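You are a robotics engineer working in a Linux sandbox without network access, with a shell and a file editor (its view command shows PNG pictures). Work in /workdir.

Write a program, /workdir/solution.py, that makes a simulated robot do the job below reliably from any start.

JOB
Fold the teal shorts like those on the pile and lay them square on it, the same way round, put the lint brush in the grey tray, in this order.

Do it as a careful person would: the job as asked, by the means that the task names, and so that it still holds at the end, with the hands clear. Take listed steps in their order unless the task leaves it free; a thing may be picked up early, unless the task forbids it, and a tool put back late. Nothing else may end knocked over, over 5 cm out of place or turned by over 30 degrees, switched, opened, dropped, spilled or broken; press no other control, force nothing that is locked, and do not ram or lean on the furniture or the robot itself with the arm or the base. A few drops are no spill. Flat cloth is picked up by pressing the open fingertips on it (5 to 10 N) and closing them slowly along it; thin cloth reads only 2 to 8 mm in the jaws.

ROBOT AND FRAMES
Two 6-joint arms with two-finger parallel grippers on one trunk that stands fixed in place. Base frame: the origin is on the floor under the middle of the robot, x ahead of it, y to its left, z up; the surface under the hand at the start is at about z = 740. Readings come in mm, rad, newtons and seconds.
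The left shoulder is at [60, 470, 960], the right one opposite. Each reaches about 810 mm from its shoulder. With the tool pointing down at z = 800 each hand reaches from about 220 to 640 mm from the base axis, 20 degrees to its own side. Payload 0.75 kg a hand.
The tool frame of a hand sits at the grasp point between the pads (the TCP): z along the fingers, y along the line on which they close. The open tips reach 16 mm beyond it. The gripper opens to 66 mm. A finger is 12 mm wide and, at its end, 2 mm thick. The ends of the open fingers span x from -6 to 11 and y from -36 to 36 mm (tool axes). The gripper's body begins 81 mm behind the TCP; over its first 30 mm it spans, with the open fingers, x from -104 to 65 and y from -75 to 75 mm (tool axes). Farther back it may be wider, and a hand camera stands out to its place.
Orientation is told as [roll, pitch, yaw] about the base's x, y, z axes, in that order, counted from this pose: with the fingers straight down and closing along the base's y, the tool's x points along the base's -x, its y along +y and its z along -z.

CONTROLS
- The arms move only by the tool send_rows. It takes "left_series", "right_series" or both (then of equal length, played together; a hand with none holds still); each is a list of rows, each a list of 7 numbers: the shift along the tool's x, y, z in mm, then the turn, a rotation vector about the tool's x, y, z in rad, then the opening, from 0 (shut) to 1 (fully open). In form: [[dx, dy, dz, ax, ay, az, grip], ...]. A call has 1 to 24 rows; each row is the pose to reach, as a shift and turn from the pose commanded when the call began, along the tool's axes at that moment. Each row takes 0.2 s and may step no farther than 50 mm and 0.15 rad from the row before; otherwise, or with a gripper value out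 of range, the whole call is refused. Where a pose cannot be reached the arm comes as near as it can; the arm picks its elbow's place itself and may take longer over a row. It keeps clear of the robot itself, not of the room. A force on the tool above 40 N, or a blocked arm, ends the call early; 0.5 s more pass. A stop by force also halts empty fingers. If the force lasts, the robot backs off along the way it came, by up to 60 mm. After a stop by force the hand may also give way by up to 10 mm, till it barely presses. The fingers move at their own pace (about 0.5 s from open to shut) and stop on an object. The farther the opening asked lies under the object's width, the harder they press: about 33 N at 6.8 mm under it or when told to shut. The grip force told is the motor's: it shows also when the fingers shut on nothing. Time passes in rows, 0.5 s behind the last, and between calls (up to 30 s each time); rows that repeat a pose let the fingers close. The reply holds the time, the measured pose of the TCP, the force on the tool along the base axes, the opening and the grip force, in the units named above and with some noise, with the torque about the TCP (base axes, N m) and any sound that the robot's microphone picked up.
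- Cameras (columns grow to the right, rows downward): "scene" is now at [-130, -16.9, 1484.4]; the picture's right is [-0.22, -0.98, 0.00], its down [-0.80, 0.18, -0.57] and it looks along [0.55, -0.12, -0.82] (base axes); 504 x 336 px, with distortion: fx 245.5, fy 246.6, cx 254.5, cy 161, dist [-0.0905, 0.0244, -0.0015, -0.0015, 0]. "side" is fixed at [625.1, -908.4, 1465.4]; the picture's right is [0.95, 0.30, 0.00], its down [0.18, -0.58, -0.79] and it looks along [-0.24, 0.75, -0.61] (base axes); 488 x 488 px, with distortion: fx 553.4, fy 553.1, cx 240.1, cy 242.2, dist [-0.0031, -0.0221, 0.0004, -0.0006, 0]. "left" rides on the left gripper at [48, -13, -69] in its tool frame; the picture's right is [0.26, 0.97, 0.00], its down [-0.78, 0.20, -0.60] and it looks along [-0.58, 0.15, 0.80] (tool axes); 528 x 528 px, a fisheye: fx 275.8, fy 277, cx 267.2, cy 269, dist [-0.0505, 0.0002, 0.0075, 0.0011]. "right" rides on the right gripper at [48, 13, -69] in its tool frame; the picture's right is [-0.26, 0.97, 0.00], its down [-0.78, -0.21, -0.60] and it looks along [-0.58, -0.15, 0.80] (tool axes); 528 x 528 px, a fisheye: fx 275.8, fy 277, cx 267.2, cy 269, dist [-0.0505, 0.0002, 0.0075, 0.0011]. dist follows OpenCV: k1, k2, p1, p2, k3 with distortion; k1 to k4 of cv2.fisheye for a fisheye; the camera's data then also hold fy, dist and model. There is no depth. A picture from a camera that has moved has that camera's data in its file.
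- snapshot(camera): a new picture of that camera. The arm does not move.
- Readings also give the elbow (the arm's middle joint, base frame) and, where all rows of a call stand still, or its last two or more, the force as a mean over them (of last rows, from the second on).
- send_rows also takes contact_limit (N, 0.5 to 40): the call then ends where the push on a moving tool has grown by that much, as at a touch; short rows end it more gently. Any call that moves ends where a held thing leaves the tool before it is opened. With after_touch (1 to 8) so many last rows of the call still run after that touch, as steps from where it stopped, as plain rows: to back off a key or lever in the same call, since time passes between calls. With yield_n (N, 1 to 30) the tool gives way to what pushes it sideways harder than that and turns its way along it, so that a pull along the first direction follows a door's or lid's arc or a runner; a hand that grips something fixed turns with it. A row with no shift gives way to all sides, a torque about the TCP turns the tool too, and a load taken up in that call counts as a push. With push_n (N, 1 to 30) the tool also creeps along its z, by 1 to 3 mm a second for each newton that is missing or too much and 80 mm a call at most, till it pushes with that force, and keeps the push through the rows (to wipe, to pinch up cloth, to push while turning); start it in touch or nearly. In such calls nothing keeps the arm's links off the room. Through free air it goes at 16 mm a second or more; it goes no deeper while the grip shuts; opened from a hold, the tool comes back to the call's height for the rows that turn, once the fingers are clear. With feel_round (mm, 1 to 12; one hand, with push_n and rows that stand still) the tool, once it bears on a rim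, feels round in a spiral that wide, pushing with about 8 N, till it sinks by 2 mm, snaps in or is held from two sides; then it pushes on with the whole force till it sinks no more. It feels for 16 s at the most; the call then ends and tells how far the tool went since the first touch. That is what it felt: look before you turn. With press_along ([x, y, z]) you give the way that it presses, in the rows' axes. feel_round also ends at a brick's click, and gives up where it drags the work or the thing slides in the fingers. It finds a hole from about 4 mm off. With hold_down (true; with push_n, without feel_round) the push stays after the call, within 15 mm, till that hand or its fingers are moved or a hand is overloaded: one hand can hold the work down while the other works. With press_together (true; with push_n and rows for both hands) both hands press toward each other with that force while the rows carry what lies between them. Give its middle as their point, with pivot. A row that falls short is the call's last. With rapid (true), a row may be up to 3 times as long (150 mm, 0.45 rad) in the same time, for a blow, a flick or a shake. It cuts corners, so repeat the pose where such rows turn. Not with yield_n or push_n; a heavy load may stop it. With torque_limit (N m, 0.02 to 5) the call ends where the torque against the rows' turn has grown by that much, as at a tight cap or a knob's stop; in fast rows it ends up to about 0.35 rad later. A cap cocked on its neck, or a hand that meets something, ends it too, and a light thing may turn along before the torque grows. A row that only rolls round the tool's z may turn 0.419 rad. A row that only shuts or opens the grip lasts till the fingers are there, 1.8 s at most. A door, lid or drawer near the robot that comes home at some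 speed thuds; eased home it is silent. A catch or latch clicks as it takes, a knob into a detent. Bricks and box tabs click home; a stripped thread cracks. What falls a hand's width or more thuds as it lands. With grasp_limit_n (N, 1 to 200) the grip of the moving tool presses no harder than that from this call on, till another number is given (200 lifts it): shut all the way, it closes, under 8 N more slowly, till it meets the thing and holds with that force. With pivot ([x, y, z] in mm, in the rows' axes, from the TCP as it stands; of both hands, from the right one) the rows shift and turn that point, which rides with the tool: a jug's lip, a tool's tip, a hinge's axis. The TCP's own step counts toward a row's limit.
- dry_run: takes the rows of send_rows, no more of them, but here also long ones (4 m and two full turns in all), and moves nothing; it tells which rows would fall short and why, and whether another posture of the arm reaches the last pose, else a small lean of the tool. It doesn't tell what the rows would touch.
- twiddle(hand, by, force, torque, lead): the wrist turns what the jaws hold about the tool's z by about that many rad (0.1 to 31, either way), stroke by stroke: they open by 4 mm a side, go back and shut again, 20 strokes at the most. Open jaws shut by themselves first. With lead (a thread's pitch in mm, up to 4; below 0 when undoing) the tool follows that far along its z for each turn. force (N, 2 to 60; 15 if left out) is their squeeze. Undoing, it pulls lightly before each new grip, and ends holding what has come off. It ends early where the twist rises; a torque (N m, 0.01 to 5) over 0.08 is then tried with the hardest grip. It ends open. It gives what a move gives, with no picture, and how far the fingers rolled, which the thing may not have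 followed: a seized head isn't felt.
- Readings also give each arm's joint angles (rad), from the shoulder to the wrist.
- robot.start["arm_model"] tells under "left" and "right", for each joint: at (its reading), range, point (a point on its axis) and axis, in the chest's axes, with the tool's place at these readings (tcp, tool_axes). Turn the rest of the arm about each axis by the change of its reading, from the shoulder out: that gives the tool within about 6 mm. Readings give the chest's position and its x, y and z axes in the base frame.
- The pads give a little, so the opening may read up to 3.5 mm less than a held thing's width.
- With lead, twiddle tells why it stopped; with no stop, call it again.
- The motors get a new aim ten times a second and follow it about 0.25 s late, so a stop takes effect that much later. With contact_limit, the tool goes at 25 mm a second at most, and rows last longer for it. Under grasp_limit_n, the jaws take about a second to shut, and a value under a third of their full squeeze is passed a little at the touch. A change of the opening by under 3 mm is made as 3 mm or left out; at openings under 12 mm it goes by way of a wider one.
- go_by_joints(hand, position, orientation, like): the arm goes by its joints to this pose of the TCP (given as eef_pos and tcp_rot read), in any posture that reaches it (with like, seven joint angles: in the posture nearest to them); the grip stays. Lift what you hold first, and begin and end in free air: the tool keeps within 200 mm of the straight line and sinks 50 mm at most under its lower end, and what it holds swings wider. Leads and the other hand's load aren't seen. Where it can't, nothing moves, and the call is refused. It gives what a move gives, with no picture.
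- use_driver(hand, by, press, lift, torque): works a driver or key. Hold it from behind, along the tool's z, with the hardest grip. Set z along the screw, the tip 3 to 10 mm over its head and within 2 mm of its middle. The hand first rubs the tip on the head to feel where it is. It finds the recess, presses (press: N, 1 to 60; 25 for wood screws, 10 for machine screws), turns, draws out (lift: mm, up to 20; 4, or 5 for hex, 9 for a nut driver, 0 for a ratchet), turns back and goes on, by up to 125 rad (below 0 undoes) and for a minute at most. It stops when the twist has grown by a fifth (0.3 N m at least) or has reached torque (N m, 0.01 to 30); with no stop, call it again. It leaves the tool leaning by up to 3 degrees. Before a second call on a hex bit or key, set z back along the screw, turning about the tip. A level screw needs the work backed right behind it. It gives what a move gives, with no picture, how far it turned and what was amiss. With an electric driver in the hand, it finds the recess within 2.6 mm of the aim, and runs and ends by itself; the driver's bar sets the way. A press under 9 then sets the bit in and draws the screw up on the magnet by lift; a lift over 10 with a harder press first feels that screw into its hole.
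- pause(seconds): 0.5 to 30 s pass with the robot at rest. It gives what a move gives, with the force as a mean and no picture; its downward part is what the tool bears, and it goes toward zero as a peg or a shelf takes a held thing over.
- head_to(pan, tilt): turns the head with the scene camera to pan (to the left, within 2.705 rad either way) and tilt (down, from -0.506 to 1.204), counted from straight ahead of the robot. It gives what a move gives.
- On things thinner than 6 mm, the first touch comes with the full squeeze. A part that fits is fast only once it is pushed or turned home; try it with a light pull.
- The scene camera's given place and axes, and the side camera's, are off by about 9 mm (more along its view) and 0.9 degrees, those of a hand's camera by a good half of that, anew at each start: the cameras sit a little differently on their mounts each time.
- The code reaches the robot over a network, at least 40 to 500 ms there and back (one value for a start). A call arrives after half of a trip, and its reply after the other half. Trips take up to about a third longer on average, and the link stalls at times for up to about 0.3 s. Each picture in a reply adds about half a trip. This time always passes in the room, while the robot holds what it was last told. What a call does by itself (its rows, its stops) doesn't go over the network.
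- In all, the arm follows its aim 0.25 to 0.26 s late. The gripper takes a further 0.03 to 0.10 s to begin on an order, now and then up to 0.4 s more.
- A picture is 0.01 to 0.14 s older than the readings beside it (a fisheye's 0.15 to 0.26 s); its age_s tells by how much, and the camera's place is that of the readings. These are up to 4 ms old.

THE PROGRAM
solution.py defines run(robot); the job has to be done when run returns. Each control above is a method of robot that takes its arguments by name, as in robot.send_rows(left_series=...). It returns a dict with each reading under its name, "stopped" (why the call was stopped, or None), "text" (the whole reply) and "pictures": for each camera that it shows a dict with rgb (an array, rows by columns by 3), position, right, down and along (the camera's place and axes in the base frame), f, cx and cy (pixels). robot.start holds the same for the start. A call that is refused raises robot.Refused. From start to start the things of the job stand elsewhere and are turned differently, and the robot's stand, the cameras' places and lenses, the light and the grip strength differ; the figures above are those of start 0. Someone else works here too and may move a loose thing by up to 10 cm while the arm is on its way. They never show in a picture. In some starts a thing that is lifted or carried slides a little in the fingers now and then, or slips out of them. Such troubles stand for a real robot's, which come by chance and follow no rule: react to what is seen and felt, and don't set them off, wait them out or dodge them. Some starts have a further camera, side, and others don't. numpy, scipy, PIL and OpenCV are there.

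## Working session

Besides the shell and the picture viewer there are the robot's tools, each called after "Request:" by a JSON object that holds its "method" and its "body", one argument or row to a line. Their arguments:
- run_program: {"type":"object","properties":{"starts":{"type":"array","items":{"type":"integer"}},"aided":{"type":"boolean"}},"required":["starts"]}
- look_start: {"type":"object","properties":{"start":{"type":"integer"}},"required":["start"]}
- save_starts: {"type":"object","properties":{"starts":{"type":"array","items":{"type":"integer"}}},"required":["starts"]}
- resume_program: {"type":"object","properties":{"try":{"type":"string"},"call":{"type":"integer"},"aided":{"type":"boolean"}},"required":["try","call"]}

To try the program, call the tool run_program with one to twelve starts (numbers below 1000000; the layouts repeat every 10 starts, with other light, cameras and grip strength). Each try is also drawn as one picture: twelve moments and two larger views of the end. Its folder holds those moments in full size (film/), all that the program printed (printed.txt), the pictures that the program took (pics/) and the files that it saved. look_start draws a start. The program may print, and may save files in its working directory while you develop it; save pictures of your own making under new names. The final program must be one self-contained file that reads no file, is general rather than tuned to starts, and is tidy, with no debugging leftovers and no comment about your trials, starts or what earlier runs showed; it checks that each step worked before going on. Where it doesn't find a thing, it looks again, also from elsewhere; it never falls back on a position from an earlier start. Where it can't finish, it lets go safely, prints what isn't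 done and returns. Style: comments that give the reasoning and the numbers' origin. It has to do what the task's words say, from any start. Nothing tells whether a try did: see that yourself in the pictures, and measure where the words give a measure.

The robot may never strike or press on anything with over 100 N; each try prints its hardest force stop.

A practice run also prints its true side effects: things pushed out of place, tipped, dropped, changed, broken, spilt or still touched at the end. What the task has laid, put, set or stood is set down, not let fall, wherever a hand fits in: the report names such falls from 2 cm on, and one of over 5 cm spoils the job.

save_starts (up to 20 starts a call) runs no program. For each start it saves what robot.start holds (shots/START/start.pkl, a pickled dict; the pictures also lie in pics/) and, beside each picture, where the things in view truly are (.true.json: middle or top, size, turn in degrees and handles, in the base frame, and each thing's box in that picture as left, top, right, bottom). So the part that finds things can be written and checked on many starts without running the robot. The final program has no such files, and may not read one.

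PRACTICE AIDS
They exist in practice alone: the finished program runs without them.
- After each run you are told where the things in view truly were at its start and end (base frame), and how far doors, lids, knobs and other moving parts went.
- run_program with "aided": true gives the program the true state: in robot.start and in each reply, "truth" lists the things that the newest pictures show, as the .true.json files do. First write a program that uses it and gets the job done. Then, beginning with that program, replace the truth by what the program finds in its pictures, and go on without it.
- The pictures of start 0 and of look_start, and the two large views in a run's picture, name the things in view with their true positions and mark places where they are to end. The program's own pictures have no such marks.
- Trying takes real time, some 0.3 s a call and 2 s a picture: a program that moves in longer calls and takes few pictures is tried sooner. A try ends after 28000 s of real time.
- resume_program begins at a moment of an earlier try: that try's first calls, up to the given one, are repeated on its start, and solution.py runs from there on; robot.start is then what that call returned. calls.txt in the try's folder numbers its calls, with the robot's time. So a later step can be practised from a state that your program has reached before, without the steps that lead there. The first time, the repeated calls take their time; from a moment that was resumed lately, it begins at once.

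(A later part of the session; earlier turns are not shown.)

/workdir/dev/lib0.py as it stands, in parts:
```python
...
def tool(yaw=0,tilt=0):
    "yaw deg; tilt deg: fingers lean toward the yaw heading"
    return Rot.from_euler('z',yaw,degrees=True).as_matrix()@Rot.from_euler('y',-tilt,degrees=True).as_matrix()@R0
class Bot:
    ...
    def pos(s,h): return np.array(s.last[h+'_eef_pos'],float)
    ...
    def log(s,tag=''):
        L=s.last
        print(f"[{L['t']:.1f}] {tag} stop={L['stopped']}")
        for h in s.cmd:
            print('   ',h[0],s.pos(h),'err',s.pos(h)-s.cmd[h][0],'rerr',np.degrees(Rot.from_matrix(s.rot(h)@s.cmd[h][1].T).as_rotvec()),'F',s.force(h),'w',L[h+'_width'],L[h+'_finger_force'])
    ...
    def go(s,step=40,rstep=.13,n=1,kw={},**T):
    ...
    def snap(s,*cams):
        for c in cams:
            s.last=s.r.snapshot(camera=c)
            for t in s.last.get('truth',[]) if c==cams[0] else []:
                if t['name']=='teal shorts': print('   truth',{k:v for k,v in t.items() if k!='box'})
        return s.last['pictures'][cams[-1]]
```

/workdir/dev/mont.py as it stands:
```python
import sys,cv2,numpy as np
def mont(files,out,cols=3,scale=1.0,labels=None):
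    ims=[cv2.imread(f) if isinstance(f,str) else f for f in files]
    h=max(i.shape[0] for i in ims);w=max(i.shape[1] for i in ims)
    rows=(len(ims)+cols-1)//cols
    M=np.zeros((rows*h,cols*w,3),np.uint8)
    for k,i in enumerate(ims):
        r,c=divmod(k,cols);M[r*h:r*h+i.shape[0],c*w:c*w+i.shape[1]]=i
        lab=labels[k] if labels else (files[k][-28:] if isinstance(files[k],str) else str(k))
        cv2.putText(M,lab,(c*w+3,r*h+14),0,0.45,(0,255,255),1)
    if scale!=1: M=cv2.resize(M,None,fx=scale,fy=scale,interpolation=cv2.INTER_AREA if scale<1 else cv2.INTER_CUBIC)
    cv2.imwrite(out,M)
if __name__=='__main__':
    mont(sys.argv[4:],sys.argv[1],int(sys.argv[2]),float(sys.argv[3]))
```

View /workdir/dev/m.png

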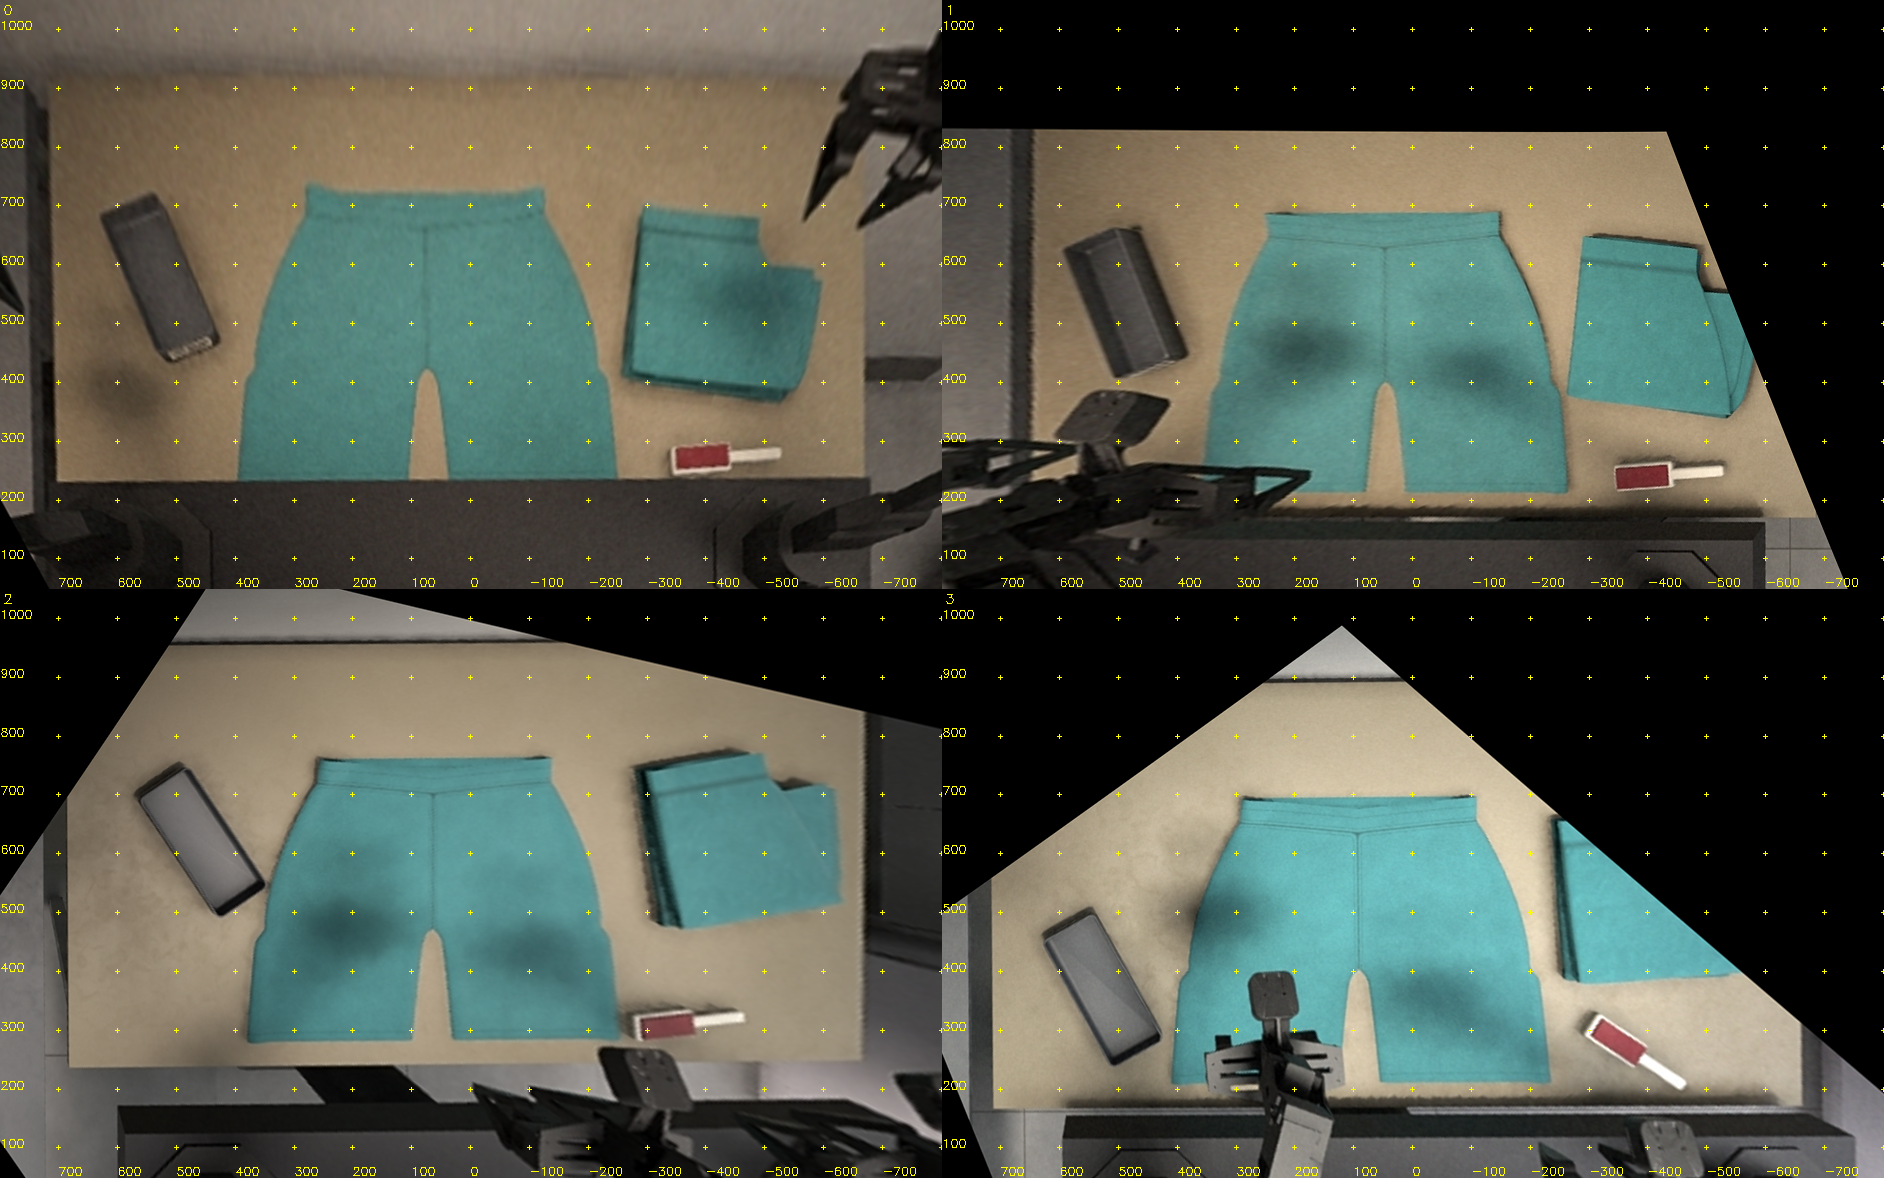

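```bash
cd /workdir; cat >> dev/lib0.py <<'E'
SH={'left':np.array([60,470,960.]),'right':np.array([60,-470,960.])}
def lean(h,p,yaw,mint=0,reach=585):
    "vertical tool with this yaw, leaned away from the shoulder just enough"
    p=np.array(p,float);d=(p-SH[h])*[1,1,0];d/=np.linalg.norm(d);ax=np.cross(d,[0,0,1])
    for t in range(int(mint),100):
        R=Rot.from_rotvec(ax*np.radians(t)).as_matrix()@tool(yaw)
        if np.linalg.norm(p-200*R[:,2]-SH[h])<reach: break
    return R
def head(h,p): return np.degrees(np.arctan2(p[1]-SH[h][1],p[0]-SH[h][0]))
def settle(b,**T):
    b.go(**{h:(b.cmd[h][0]+np.array(p)-b.pos(h),None,None) for h,p in T.items()},n=2)
def pinch(b,op=40,force=7,z=742,**T):
    "T: hand->(xy,R): xy of the fingertips"
    tcp={h:np.array([*xy,z])-16*R[:,2] for h,(xy,R) in T.items()}
    b.go(**{h:(tcp[h]+[0,0,60],T[h][1],op/66) for h in T})
    b.go(**{h:(tcp[h]+[0,0,12],None,None) for h in T},step=25)
    settle(b,**{h:tcp[h]+[0,0,8] for h in T});b.log('over')
    for h in T:
        pa=list(map(float,T[h][1].T@[0,0,-1]))
        b.go(**{h:(None,None,None)},n=5,kw=dict(push_n=force,press_along=pa));b.log('press')
        b.go(**{h:(None,None,0)},n=3,kw=dict(push_n=force,press_along=pa));b.log('pinch')
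def shorts(b):
    t=[t for t in b.r.start['truth'] if t['name']=='teal shorts'][0]
    return t['own_corners'][0][0],t['centre'][1]
E
cat > dev/e2.py <<'E'
def run(robot):
    b=Bot(robot);t0=time.time()
    xh,y0=shorts(b);key=robot.start['left_eef_pos'][0]
    robot.head_to(pan=0,tilt=0.9)
    if key==367.6: # 6: legs first
        pinch(b,left=((xh+5,y0+176),tool(-90)),right=((xh+12,y0-176),tool(0)))
        b.snap('left','right')
        def P(a):
            return xh+202-190*np.cos(a),760+170*np.sin(a)
        for A in ((20,45,70,90),(110,135,160,178)):
            W={'left':[],'right':[]}
            for a in A:
                x,z=P(np.radians(a))
                for h,y,yaw in(('left',y0+176,-90),('right',y0-176,0)):
                    W[h].append(((x,y,z),lean(h,(x,y,z),yaw),None))
            b.go(step=30,**W);b.log('arc');b.snap('side','scene')
        b.snap('left','right')
        b.go(left=(None,None,.6),right=(None,None,.6))
        b.go(**{h:(b.cmd[h][0]+[20,0,70],None,None) for h in SH},step=25)
        b.go(left=((300,450,1000),tool(0),1),right=((300,-400,1000),tool(0),1))
        b.snap('side','scene')
    elif key==400.5: # 1: centre line lift
        pl=(xh+480-70,y0);pr=(xh+480-275,y0)
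        pinch(b,left=(pl,tool(head('left',pl),35)))
        pinch(b,right=(pr,tool(head('right',pr),35)))
        b.snap('left','right','side')
        def W(c,ang,z):
            d=100*np.array([np.cos(np.radians(ang)),np.sin(np.radians(ang)),0]);c=np.array([*c,z])
            return {'left':(c+d,lean('left',c+d,head('left',pl)+ang*.3,35),None),'right':(c-d,lean('right',c-d,head('right',pr)+ang*.3,35),None)}
        b.go(step=30,**W((520,110),0,900));b.log();b.snap('side','scene')
        b.go(step=30,**W((500,80),0,1100));b.log();b.snap('side','scene')
        b.go(step=30,**W((520,40),45,1100));b.go(step=30,**W((560,40),90,1100));b.log();b.snap('side','scene')
        b.go(step=30,**W((540,40),90,1020));b.go(step=30,**W((420,40),90,880));b.snap('side')
        b.go(step=30,**W((270,40),90,765));b.log();b.snap('side','scene')
        b.go(left=(None,None,.6),right=(None,None,.6))
        b.go(**{h:(b.cmd[h][0]+[0,0,70],None,None) for h in SH},step=25)
        b.go(left=((300,450,1000),tool(0),1),right=((300,-400,1000),tool(0),1))
        b.snap('side','scene')
    else: # 8: one hand lengthwise
        x=xh+480-255
        b.go(right=((300,-400,1000),tool(0),1))
        pinch(b,left=((x,y0+265),tool(0)))
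        b.snap('left')
        for A in ((20,45,70,90),(110,135),(160,178)):
            W=[]
            for a in np.radians(A):
                p=(x,y0+255*np.cos(a),760+230*np.sin(a));W.append((p,lean('left',p,0,reach=595),None))
            b.go(step=30,left=W);b.log('arc');b.snap('side','scene')
        b.go(left=(None,None,.6))
        b.go(left=(b.cmd['left'][0]+[0,0,70],None,None),step=25)
        b.go(left=((300,450,1000),tool(0),1))
        b.snap('side','scene')
    print(time.time()-t0)
E
cat dev/lib0.py dev/e2.py > solution.py
```

```text
(no output)
```

Request:
{"method": "run_program", "body": {
  "starts": [6,1,8],
  "aided": true
}}

```text
start 6: the program ran to its end; ended at 23 s after 23 calls; force stops 0; side effects: none; picture: runs/004_start6/film.png
truly, at the start (base frame, mm): teal shorts middle [453.0, 60.0, 743.0], its own corners (two of the hem, then the upper outer ends) [[215.0, 377.0, 746.0], [215.0, -257.0, 746.0], [694.0, -139.0, 747.0], [694.0, 254.0, 751.0]], the middle of its top edge [695.0, 60.0, 742.0], 100% lying open; lint brush middle [250.0, -435.0, 751.0], turned -86.0 degrees; spare tray top [540.0, 489.0, 744.0], turned -68.0 degrees; grey tray middle [540.0, 489.0, 754.0], turned -68.0 degrees; folded teal shorts middle [500.0, -438.0, 764.0], turned -95.0 degrees
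truly, at the end (base frame, mm): teal shorts middle [453.0, 60.0, 742.0], its own corners (two of the hem, then the upper outer ends) [[215.0, 378.0, 745.0], [215.0, -258.0, 745.0], [695.0, -139.0, 746.0], [694.0, 255.0, 750.0]], the middle of its top edge [695.0, 60.0, 742.0], 100% lying open; lint brush middle [250.0, -435.0, 751.0], turned -86.0 degrees; spare tray top [540.0, 489.0, 744.0], turned -68.0 degrees; folded teal shorts middle [500.0, -438.0, 764.0], turned -95.0 degrees; folded teal shorts middle [494.0, -432.0, 748.0], turned -98.0 degrees; grey tray middle [540.0, 489.0, 754.0], turned -68.0 degrees
.5 -114.4  765.5] err [0. 0. 0.] rerr [ 0.5 -0.6 -0.1] F [0.1 1.2 3.5] w 39.1 0.1
[10.8] pinch stop=None
    l [223.9 231.8 781.8] err [-0.3  0.2 -0.3] rerr [-0.6 -0.7 -0.1] F [-0.4 -1.7  3.3] w 0.0 26.2
    r [ 228.8 -114.5  764.4] err [0. 0. 0.] rerr [ 0.5 -0.5 -0.2] F [1.7 0.1 3.4] w 13.0 0.1
   truth {'name': 'teal shorts', 'centre': [453.0, 60.0, 742.0], 'corners': [[215.0, -257.0, 746.0], [695.0, -139.0, 746.0], [694.0, 254.0, 750.0], [215.0, 377.0, 746.0]], 'top_z': 758.0, 'own_corners': [[215.0, 377.0, 746.0], [215.0, -257.0, 746.0], [695.0, -139.0, 746.0], [694.0, 254.0, 750.0]], 'lies_open': 1.0, 'neck': [695.0, 60.0, 742.0]}
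[13.8] arc stop=None
    l [410.9 240.2 928.1] err [-6.1  4.2 -1.9] rerr [-0.2 -0.   0.1] F [-7.6  4.8 -0.9] w 0.0 25.6
    r [ 413.7 -120.5  926.2] err [-3.3 -4.5 -3.8] rerr [ 0.3 -0.  -0.1] F [-7.9 -8.1 -0.8] w 0.0 24.5
   truth {'name': 'teal shorts', 'centre': [453.0, 60.0, 742.0], 'corners': [[215.0, -257.0, 745.0], [695.0, -139.0, 746.0], [694.0, 255.0, 750.0], [215.0, 377.0, 745.0]], 'top_z': 758.0, 'own_corners': [[215.0, 377.0, 745.0], [215.0, -257.0, 745.0], [695.0, -139.0, 746.0], [694.0, 255.0, 750.0]], 'lies_open': 1.0, 'neck': [695.0, 60.0, 742.0]}
[16.9] arc stop=None
    l [598.6 238.6 762.7] err [-8.3  2.6 -3.2] rerr [-0.   0.6 -0.2] F [-16.5   6.9   2.6] w 0.0 25.8
    r [ 599.  -116.7  761.8] err [-7.9 -0.7 -4.1] rerr [-0.   0.8  0.3] F [-13.7  -8.    3.7] w 0.0 25.0
   truth {'name': 'teal shorts', 'centre': [453.0, 60.0, 742.0], 'corners': [[215.0, -257.0, 745.0], [695.0, -139.0, 746.0], [694.0, 255.0, 750.0], [215.0, 377.0, 745.0]], 'top_z': 758.0, 'own_corners': [[215.0, 377.0, 745.0], [215.0, -257.0, 745.0], [695.0, -139.0, 746.0], [694.0, 255.0, 750.0]], 'lies_open': 1.0, 'neck': [695.0, 60.0, 742.0]}
   truth {'name': 'teal shorts', 'centre': [453.0, 60.0, 742.0], 'corners': [[215.0, -258.0, 745.0], [695.0, -139.0, 746.0], [694.0, 255.0, 750.0], [215.0, 377.0, 745.0]], 'top_z': 758.0, 'own_corners': [[215.0, 377.0, 745.0], [215.0, -258.0, 745.0], [695.0, -139.0, 746.0], [694.0, 255.0, 750.0]], 'lies_open': 1.0, 'neck': [695.0, 60.0, 742.0]}
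   truth {'name': 'teal shorts', 'centre': [453.0, 60.0, 742.0], 'corners': [[215.0, -258.0, 745.0], [695.0, -139.0, 746.0], [694.0, 255.0, 750.0], [215.0, 378.0, 745.0]], 'top_z': 757.0, 'own_corners': [[215.0, 378.0, 745.0], [215.0, -258.0, 745.0], [695.0, -139.0, 746.0], [694.0, 255.0, 750.0]], 'lies_open': 1.0, 'neck': [695.0, 60.0, 742.0]}
58.66639280319214

start 1: the program ran to its end; ended at 51 s after 35 calls; force stops 0; side effects: none; picture: runs/004_start1/film.png
truly, at the start (base frame, mm): teal shorts middle [453.0, 110.0, 743.0], its own corners (two of the hem, then the upper outer ends) [[215.0, 427.0, 746.0], [215.0, -207.0, 746.0], [695.0, -88.0, 747.0], [694.0, 305.0, 751.0]], the middle of its top edge [695.0, 110.0, 742.0], 100% lying open; lint brush middle [264.0, -344.0, 751.0], turned -124.0 degrees; spare tray top [380.0, 541.0, 744.0], turned -61.0 degrees; grey tray middle [380.0, 541.0, 754.0], turned -61.0 degrees
truly, at the end (base frame, mm): teal shorts middle [469.0, -60.0, 763.0], its own corners (two of the hem, then the upper outer ends) [[470.0, -79.0, 741.0], [418.0, -105.0, 741.0], [537.0, -218.0, 741.0], [497.0, -4.0, 741.0]], the middle of its top edge [604.0, -47.0, 749.0], 24% lying open; lint brush middle [264.0, -344.0, 751.0], turned -124.0 degrees; spare tray top [380.0, 541.0, 744.0], turned -61.0 degrees; grey tray middle [380.0, 541.0, 754.0], turned -61.0 degrees; folded teal shorts middle [531.0, -381.0, 764.0], turned -85.0 degrees; folded teal shorts middle [524.0, -376.0, 748.0], turned -88.0 degrees
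745.0], [670.0, 276.0, 750.0]], 'lies_open': 0.86, 'neck': [668.0, 100.0, 742.0]}
[29.3]  stop=None
    l [ 595.2   76.6 1064.1] err [ -4.8  -3.4 -35.9] rerr [1.5 1.7 0.1] F [ 2.1 -1.3 -4.2] w 0.0 22.7
    r [ 396.3   74.1 1056.6] err [ -3.7  -5.9 -43.4] rerr [-1.8  1.3  0.4] F [ 1.3  3.  -6.8] w 3.7 29.4
   truth {'name': 'teal shorts', 'centre': [395.0, 85.0, 856.0], 'corners': [[431.0, -47.0, 741.0], [543.0, 96.0, 798.0], [305.0, 180.0, 796.0], [257.0, 28.0, 742.0]], 'top_z': 1044.0, 'own_corners': [[331.0, 61.0, 741.0], [257.0, 28.0, 742.0], [431.0, -47.0, 741.0], [427.0, 176.0, 745.0]], 'lies_open': 0.17, 'neck': [542.0, 85.0, 798.0]}
[34.2]  stop=None
    l [ 554.6  133.4 1074.8] err [ -5.4  -6.6 -25.2] rerr [ 0.8  0.8 -0.2] F [11.7 -7.1  2.4] w 0.0 22.5
    r [ 554.6  -72.1 1075.9] err [ -5.4 -12.1 -24.1] rerr [-0.   1.2 -0.7] F [-8.7 -8.  -5.6] w 3.7 29.0
   truth {'name': 'teal shorts', 'centre': [558.0, -63.0, 875.0], 'corners': [[597.0, -177.0, 741.0], [668.0, -13.0, 806.0], [484.0, 45.0, 813.0], [455.0, -113.0, 741.0]], 'top_z': 1066.0, 'own_corners': [[506.0, -80.0, 741.0], [455.0, -113.0, 741.0], [597.0, -177.0, 741.0], [522.0, -12.0, 741.0]], 'lies_open': 0.15, 'neck': [668.0, -13.0, 806.0]}
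   truth {'name': 'teal shorts', 'centre': [528.0, -57.0, 771.0], 'corners': [[597.0, -194.0, 744.0], [673.0, -29.0, 756.0], [482.0, 64.0, 744.0], [412.0, -76.0, 824.0]], 'top_z': 841.0, 'own_corners': [[509.0, -85.0, 741.0], [458.0, -114.0, 741.0], [597.0, -194.0, 744.0], [525.0, -9.0, 741.0]], 'lies_open': 0.2, 'neck': [669.0, -20.0, 754.0]}
[42.1]  stop=None
    l [310.3 136.5 789.6] err [40.3 -3.5 24.6] rerr [ 1.5 -2.4  1.2] F [ 0.7 -1.6  3.8] w 0.0 22.8
    r [326.6 -64.9 794.6] err [56.6 -4.9 29.6] rerr [-1.1 -2.9 -1.5] F [2.  0.6 3.3] w 3.3 29.2
   truth {'name': 'teal shorts', 'centre': [465.0, -59.0, 764.0], 'corners': [[537.0, -218.0, 741.0], [602.0, -128.0, 745.0], [499.0, 73.0, 754.0], [321.0, -71.0, 762.0]], 'top_z': 803.0, 'own_corners': [[470.0, -79.0, 741.0], [418.0, -105.0, 741.0], [537.0, -218.0, 741.0], [497.0, -4.0, 741.0]], 'lies_open': 0.24, 'neck': [599.0, -48.0, 753.0]}
   truth {'name': 'teal shorts', 'centre': [469.0, -60.0, 763.0], 'corners': [[537.0, -218.0, 741.0], [606.0, -118.0, 742.0], [500.0, 74.0, 753.0], [326.0, -75.0, 767.0]], 'top_z': 803.0, 'own_corners': [[470.0, -79.0, 741.0], [418.0, -105.0, 741.0], [537.0, -218.0, 741.0], [497.0, -4.0, 741.0]], 'lies_open': 0.24, 'neck': [604.0, -47.0, 749.0]}
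342.37581968307495

start 8: the program ran to its end; ended at 38 s after 22 calls; force stops 0; side effects: none; picture: runs/004_start8/film.png
truly, at the start (base frame, mm): teal shorts middle [453.0, 110.0, 743.0], its own corners (two of the hem, then the upper outer ends) [[215.0, 427.0, 746.0], [215.0, -207.0, 746.0], [695.0, -88.0, 747.0], [694.0, 305.0, 751.0]], the middle of its top edge [695.0, 110.0, 742.0], 100% lying open; lint brush middle [285.0, -400.0, 751.0], turned -69.0 degrees; spare tray top [408.0, 530.0, 744.0], turned -116.0 degrees; grey tray middle [408.0, 530.0, 754.0], turned -116.0 degrees
truly, at the end (base frame, mm): teal shorts middle [460.0, -11.0, 748.0], its own corners (two of the hem, then the upper outer ends) [[506.0, 28.0, 749.0], [225.0, -204.0, 742.0], [695.0, -69.0, 745.0], [499.0, 84.0, 763.0]], the middle of its top edge [676.0, 101.0, 772.0], 49% lying open; lint brush middle [285.0, -400.0, 751.0], turned -69.0 degrees; spare tray top [408.0, 530.0, 744.0], turned -116.0 degrees; grey tray middle [408.0, 530.0, 754.0], turned -116.0 degrees; folded teal shorts middle [577.0, -376.0, 764.0], turned -99.0 degrees; folded teal shorts middle [571.0, -369.0, 748.0], turned -101.0 degrees
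r [ 299.7 -400.7  997.5] err [-0.3 -0.7 -2.5] rerr [0.6 0.2 0.1] F [4.2 1.4 0.3] w 66.0 0.0
   truth {'name': 'teal shorts', 'centre': [453.0, 119.0, 743.0], 'corners': [[219.0, -202.0, 745.0], [691.0, -80.0, 745.0], [692.0, 314.0, 750.0], [228.0, 438.0, 742.0]], 'top_z': 757.0, 'own_corners': [[228.0, 438.0, 742.0], [219.0, -202.0, 745.0], [691.0, -80.0, 745.0], [692.0, 314.0, 750.0]], 'lies_open': 1.0, 'neck': [692.0, 119.0, 742.0]}
[21.9] arc stop=None
    l [432.3 117.9 979.7] err [ -7.7   7.9 -10.3] rerr [ 0.1 -0.  -0.1] F [-9.4  9.5 -3.7] w 4.6 25.8
    r [ 299.6 -400.8  997.5] err [-0.4 -0.8 -2.5] rerr [ 0.6  0.2 -0. ] F [3.8 0.5 0.8] w 66.0 0.0
   truth {'name': 'teal shorts', 'centre': [456.0, 61.0, 781.0], 'corners': [[219.0, -202.0, 744.0], [695.0, -69.0, 745.0], [664.0, 157.0, 742.0], [254.0, 201.0, 741.0]], 'top_z': 978.0, 'own_corners': [[489.0, 164.0, 796.0], [219.0, -202.0, 744.0], [695.0, -69.0, 745.0], [505.0, 183.0, 752.0]], 'lies_open': 0.62, 'neck': [680.0, 130.0, 742.0]}
[25.2] arc stop=None
    l [435.3 -62.  916.3] err [-4.7  8.3 -6.3] rerr [ 0.5 -0.   0. ] F [ 0.7 -0.9  1.8] w 4.6 25.9
    r [ 299.5 -400.8  997.5] err [-0.5 -0.8 -2.5] rerr [ 0.6  0.2 -0. ] F [3.1 0.4 0.6] w 66.0 0.0
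   truth {'name': 'teal shorts', 'centre': [459.0, -1.0, 764.0], 'corners': [[219.0, -202.0, 744.0], [695.0, -69.0, 745.0], [684.0, 105.0, 753.0], [214.0, 82.0, 742.0]], 'top_z': 914.0, 'own_corners': [[505.0, 30.0, 752.0], [219.0, -202.0, 744.0], [695.0, -69.0, 745.0], [498.0, 92.0, 762.0]], 'lies_open': 0.5, 'neck': [676.0, 100.0, 771.0]}
[28.6] arc stop=None
    l [ 436.1 -140.9  767.7] err [-3.9  3.9 -0.3] rerr [ 0.1 -0.4 -0.1] F [-8.2 11.3  7.4] w 4.6 25.9
    r [ 299.5 -400.8  997.6] err [-0.5 -0.8 -2.4] rerr [ 0.6  0.2 -0. ] F [2.7 1.2 0.3] w 66.0 0.1
   truth {'name': 'teal shorts', 'centre': [460.0, -12.0, 748.0], 'corners': [[222.0, -203.0, 742.0], [696.0, -69.0, 745.0], [684.0, 104.0, 754.0], [214.0, 78.0, 742.0]], 'top_z': 788.0, 'own_corners': [[505.0, 28.0, 749.0], [222.0, -203.0, 742.0], [696.0, -69.0, 745.0], [498.0, 83.0, 763.0]], 'lies_open': 0.49, 'neck': [676.0, 100.0, 772.0]}
   truth {'name': 'teal shorts', 'centre': [460.0, -11.0, 748.0], 'corners': [[225.0, -204.0, 742.0], [695.0, -69.0, 745.0], [684.0, 105.0, 753.0], [213.0, 79.0, 742.0]], 'top_z': 787.0, 'own_corners': [[506.0, 28.0, 749.0], [225.0, -204.0, 742.0], [695.0, -69.0, 745.0], [499.0, 84.0, 763.0]], 'lies_open': 0.49, 'neck': [676.0, 101.0, 772.0]}
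225.7698290348053
```

```bash
cd /workdir; ls runs
```

```text
002_start6
003_start6
004_start1
004_start6
004_start8
```

```bash
cd /workdir; for r in 6 1 8; do grep -v truth runs/004_start$r/printed.txt | head -24; echo; cat runs/004_start$r/calls.txt | tr '\n' ';'; echo; done; cat > dev/show.sh <<'E'
#!/bin/bash
# show.sh run cols scale [pattern]
python3 /workdir/dev/mont.py /workdir/dev/m.png $2 $3 $(ls /workdir/runs/$1/pics/*.png | grep -v /000_ | grep -E "${4:-.}")
E
chmod +x dev/show.sh; dev/show.sh 004_start1 4 0.95; cp dev/m.png dev/m2.png; dev/show.sh 004_start8 4 0.95
```

```text
[6.7] over stop=None
    l [223.8 231.4 785.4] err [ 7.7 -9.3 34.9] rerr [-0.7 -0.7 -0.1] F [ 0.4 -1.9  3.5] w 39.1 0.0
    r [ 229.5 -113.9  770.2] err [6.3 6.6 8.3] rerr [ 0.6 -0.7 -0.2] F [0.3 1.7 2.4] w 39.1 0.1
[7.5] press stop=None
    l [223.8 231.4 785. ] err [0. 0. 0.] rerr [-0.7 -0.7 -0.1] F [ 0.2 -1.6  3.7] w 39.1 0.0
    r [ 229.4 -114.1  770. ] err [6.2 6.4 8.1] rerr [ 0.6 -0.6 -0.2] F [0.9 2.3 1.8] w 39.1 0.0
[8.9] pinch stop=None
    l [224.2 231.6 782.1] err [0. 0. 0.] rerr [-0.6 -0.7 -0.2] F [ 0.9 -3.1  3.5] w 0.0 26.2
    r [ 229.2 -114.4  769.8] err [6.  6.1 7.9] rerr [ 0.5 -0.6 -0.2] F [1.  2.4 2.8] w 39.1 0.0
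[9.8] press stop=None
    l [224.  231.7 781.9] err [-0.2  0.1 -0.2] rerr [-0.7 -0.7 -0.1] F [ 2.1 -2.3  4.4] w 0.0 26.0
    r [ 229.5 -114.4  765.5] err [0. 0. 0.] rerr [ 0.5 -0.6 -0.1] F [0.1 1.2 3.5] w 39.1 0.1
[10.8] pinch stop=None
    l [223.9 231.8 781.8] err [-0.3  0.2 -0.3] rerr [-0.6 -0.7 -0.1] F [-0.4 -1.7  3.3] w 0.0 26.2
    r [ 228.8 -114.5  764.4] err [0. 0. 0.] rerr [ 0.5 -0.5 -0.2] F [1.7 0.1 3.4] w 13.0 0.1
[13.8] arc stop=None
    l [410.9 240.2 928.1] err [-6.1  4.2 -1.9] rerr [-0.2 -0.   0.1] F [-7.6  4.8 -0.9] w 0.0 25.6
    r [ 413.7 -120.5  926.2] err [-3.3 -4.5 -3.8] rerr [ 0.3 -0.  -0.1] F [-7.9 -8.1 -0.8] w 0.0 24.5
[16.9] arc stop=None
    l [598.6 238.6 762.7] err [-8.3  2.6 -3.2] rerr [-0.   0.6 -0.2] F [-16.5   6.9   2.6] w 0.0 25.8
    r [ 599.  -116.7  761.8] err [-7.9 -0.7 -4.1] rerr [-0.   0.8  0.3] F [-13.7  -8.    3.7] w 0.0 25.0
58.66639280319214

1 1.3 s head_to;2 5.0 s send_rows;3 5.9 s send_rows;4 6.7 s send_rows;5 7.5 s send_rows;6 8.9 s send_rows;7 9.8 s send_rows;8 10.8 s send_rows;9 10.9 s snapshot;10 11.0 s snapshot;11 13.8 s send_rows;12 14.0 s snapshot;13 14.1 s snapshot;14 16.9 s send_rows;15 17.0 s snapshot;16 17.1 s snapshot;17 17.2 s snapshot;18 17.3 s snapshot;19 18.4 s send_rows;20 19.6 s send_rows;21 22.9 s send_rows;22 22.9 s snapshot;23 23.0 s snapshot;
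[6.7] over stop=None
    l [618.2 115.2 765.4] err [0.4 1.9 1.9] rerr [0.5 0.4 0.1] F [-10.6   6.5   4.3] w 40.3 0.1
    r [ 287.3  -25.  1055.6] err [-0.1 -0.3  1.5] rerr [0. 0. 0.] F [-1.9 -2.9 -1.1] w 65.9 0.0
[8.6] press stop=None
    l [621.5 112.6 765.1] err [0. 0. 0.] rerr [ 0.1 -0.4  0. ] F [-10.2   6.    8.9] w 40.0 0.0
    r [ 287.3  -25.  1055.5] err [-0.1 -0.3  1.4] rerr [0. 0. 0.] F [-0.8 -3.1 -1.8] w 65.9 0.0
[11.2] pinch stop=None
    l [626.  115.  763.6] err [0. 0. 0.] rerr [-0.3 -1.1  0.4] F [-4.3  3.7  9.2] w 0.0 23.2
    r [ 287.3  -25.  1055.5] err [-0.1 -0.3  1.4] rerr [0. 0. 0.] F [-1.5 -3.9 -0.3] w 65.9 0.0
[17.2] over stop=None
    l [626.3 114.9 763.5] err [ 0.3 -0.1 -0.1] rerr [-0.5 -1.2  0.4] F [-4.3  3.1  8.8] w 0.0 22.7
    r [414.9 104.8 766.7] err [-2.5  2.6  6.8] rerr [0.2 0.2 0. ] F [-5.6 -9.4  5.7] w 39.2 0.0
[19.2] press stop=None
    l [626.4 114.9 763.5] err [ 0.4 -0.1 -0.1] rerr [-0.5 -1.2  0.5] F [-4.1  2.6  9.5] w 0.0 22.9
    r [417.6 108.2 766.4] err [0. 0. 0.] rerr [ 1.  -0.2 -0. ] F [-6.  -8.6  9.3] w 39.2 0.0
[21.9] pinch stop=None
    l [626.4 114.8 763.5] err [ 0.4 -0.2 -0.1] rerr [-0.5 -1.2  0.5] F [-2.3  2.3  9.6] w 0.0 22.4
    r [420.3 110.3 765.9] err [0. 0. 0.] rerr [ 1.5 -0.9  0.2] F [ -7.4 -11.2  10.5] w 3.7 29.2
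[25.6]  stop=None
    l [610.5 111.3 865.5] err [ -9.5   1.3 -34.5] rerr [1.2 1.7 0.2] F [ 0.1 -1.3 -5.1] w 0.0 22.6
    r [415.3  98.4 857.9] err [ -4.7 -11.6 -42.1] rerr [-1.9  1.1  0. ] F [ 3.   3.2 -7.1] w 3.7 29.0
[29.3]  stop=None
    l [ 595.2   76.6 1064.1] err [ -4.8  -3.4 -35.9] rerr [1.5 1.7 0.1] F [ 2.1 -1.3 -4.2] w 0.0 22.7
    r [ 396.3   74.1 1056.6] err [ -3.7  -5.9 -43.4] rerr [-1.8  1.3  0.4] F [ 1.3  3.  -6.8] w 3.7 29.4

1 1.4 s head_to;2 4.1 s send_rows;3 5.4 s send_rows;4 6.7 s send_rows;5 8.6 s send_rows;6 11.2 s send_rows;7 14.6 s send_rows;8 15.9 s send_rows;9 17.2 s send_rows;10 19.2 s send_rows;11 21.9 s send_rows;12 22.2 s snapshot;13 22.9 s snapshot;14 23.5 s snapshot;15 25.6 s send_rows;16 26.1 s snapshot;17 26.8 s snapshot;18 29.3 s send_rows;19 29.8 s snapshot;20 30.4 s snapshot;21 32.4 s send_rows;22 34.2 s send_rows;23 34.8 s snapshot;24 35.4 s snapshot;25 37.0 s send_rows;26 39.3 s send_rows;27 39.8 s snapshot;28 42.1 s send_rows;29 42.5 s snapshot;30 43.1 s snapshot;31 44.6 s send_rows;32 45.9 s send_rows;33 49.6 s send_rows;34 50.0 s snapshot;35 50.6 s snapshot;
[8.8] over stop=None
    l [440.  373.9 764.5] err [ 4.4 -2.6  3.8] rerr [-0.4 -0.4  0.1] F [ 1.5 -0.2  3. ] w 40.0 0.2
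    r [ 300.  -400.5  997.7] err [ 0.  -0.5 -2.3] rerr [0.5 0.3 0.1] F [6.5 1.2 1. ] w 66.0 0.0
[10.7] press stop=None
    l [440.6 373.9 757.1] err [0. 0. 0.] rerr [-0.5 -0.6  0.2] F [-3.4  1.2 18.6] w 40.2 0.3
    r [ 299.8 -400.5  997.6] err [-0.2 -0.5 -2.4] rerr [0.6 0.3 0.1] F [4.9 1.6 0.5] w 66.0 0.1
[17.7] pinch stop=None
    l [441.6 371.3 757.3] err [0. 0. 0.] rerr [-0.7 -1.1 -0.2] F [ 2.3 -1.9 10.2] w 6.2 10.3
    r [ 299.7 -400.7  997.5] err [-0.3 -0.7 -2.5] rerr [0.6 0.2 0.1] F [4.2 1.4 0.3] w 66.0 0.0
[21.9] arc stop=None
    l [432.3 117.9 979.7] err [ -7.7   7.9 -10.3] rerr [ 0.1 -0.  -0.1] F [-9.4  9.5 -3.7] w 4.6 25.8
    r [ 299.6 -400.8  997.5] err [-0.4 -0.8 -2.5] rerr [ 0.6  0.2 -0. ] F [3.8 0.5 0.8] w 66.0 0.0
[25.2] arc stop=None
    l [435.3 -62.  916.3] err [-4.7  8.3 -6.3] rerr [ 0.5 -0.   0. ] F [ 0.7 -0.9  1.8] w 4.6 25.9
    r [ 299.5 -400.8  997.5] err [-0.5 -0.8 -2.5] rerr [ 0.6  0.2 -0. ] F [3.1 0.4 0.6] w 66.0 0.0
[28.6] arc stop=None
    l [ 436.1 -140.9  767.7] err [-3.9  3.9 -0.3] rerr [ 0.1 -0.4 -0.1] F [-8.2 11.3  7.4] w 4.6 25.9
    r [ 299.5 -400.8  997.6] err [-0.5 -0.8 -2.4] rerr [ 0.6  0.2 -0. ] F [2.7 1.2 0.3] w 66.0 0.1
225.7698290348053

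1 1.3 s head_to;2 4.0 s send_rows;3 6.3 s send_rows;4 7.5 s send_rows;5 8.8 s send_rows;6 10.7 s send_rows;7 17.7 s send_rows;8 18.1 s snapshot;9 21.9 s send_rows;10 22.3 s snapshot;11 22.8 s snapshot;12 25.2 s send_rows;13 25.6 s snapshot;14 26.1 s snapshot;15 28.6 s send_rows;16 29.0 s snapshot;17 29.5 s snapshot;18 30.9 s send_rows;19 32.4 s send_rows;20 36.5 s send_rows;21 36.8 s snapshot;22 37.4 s snapshot;
```

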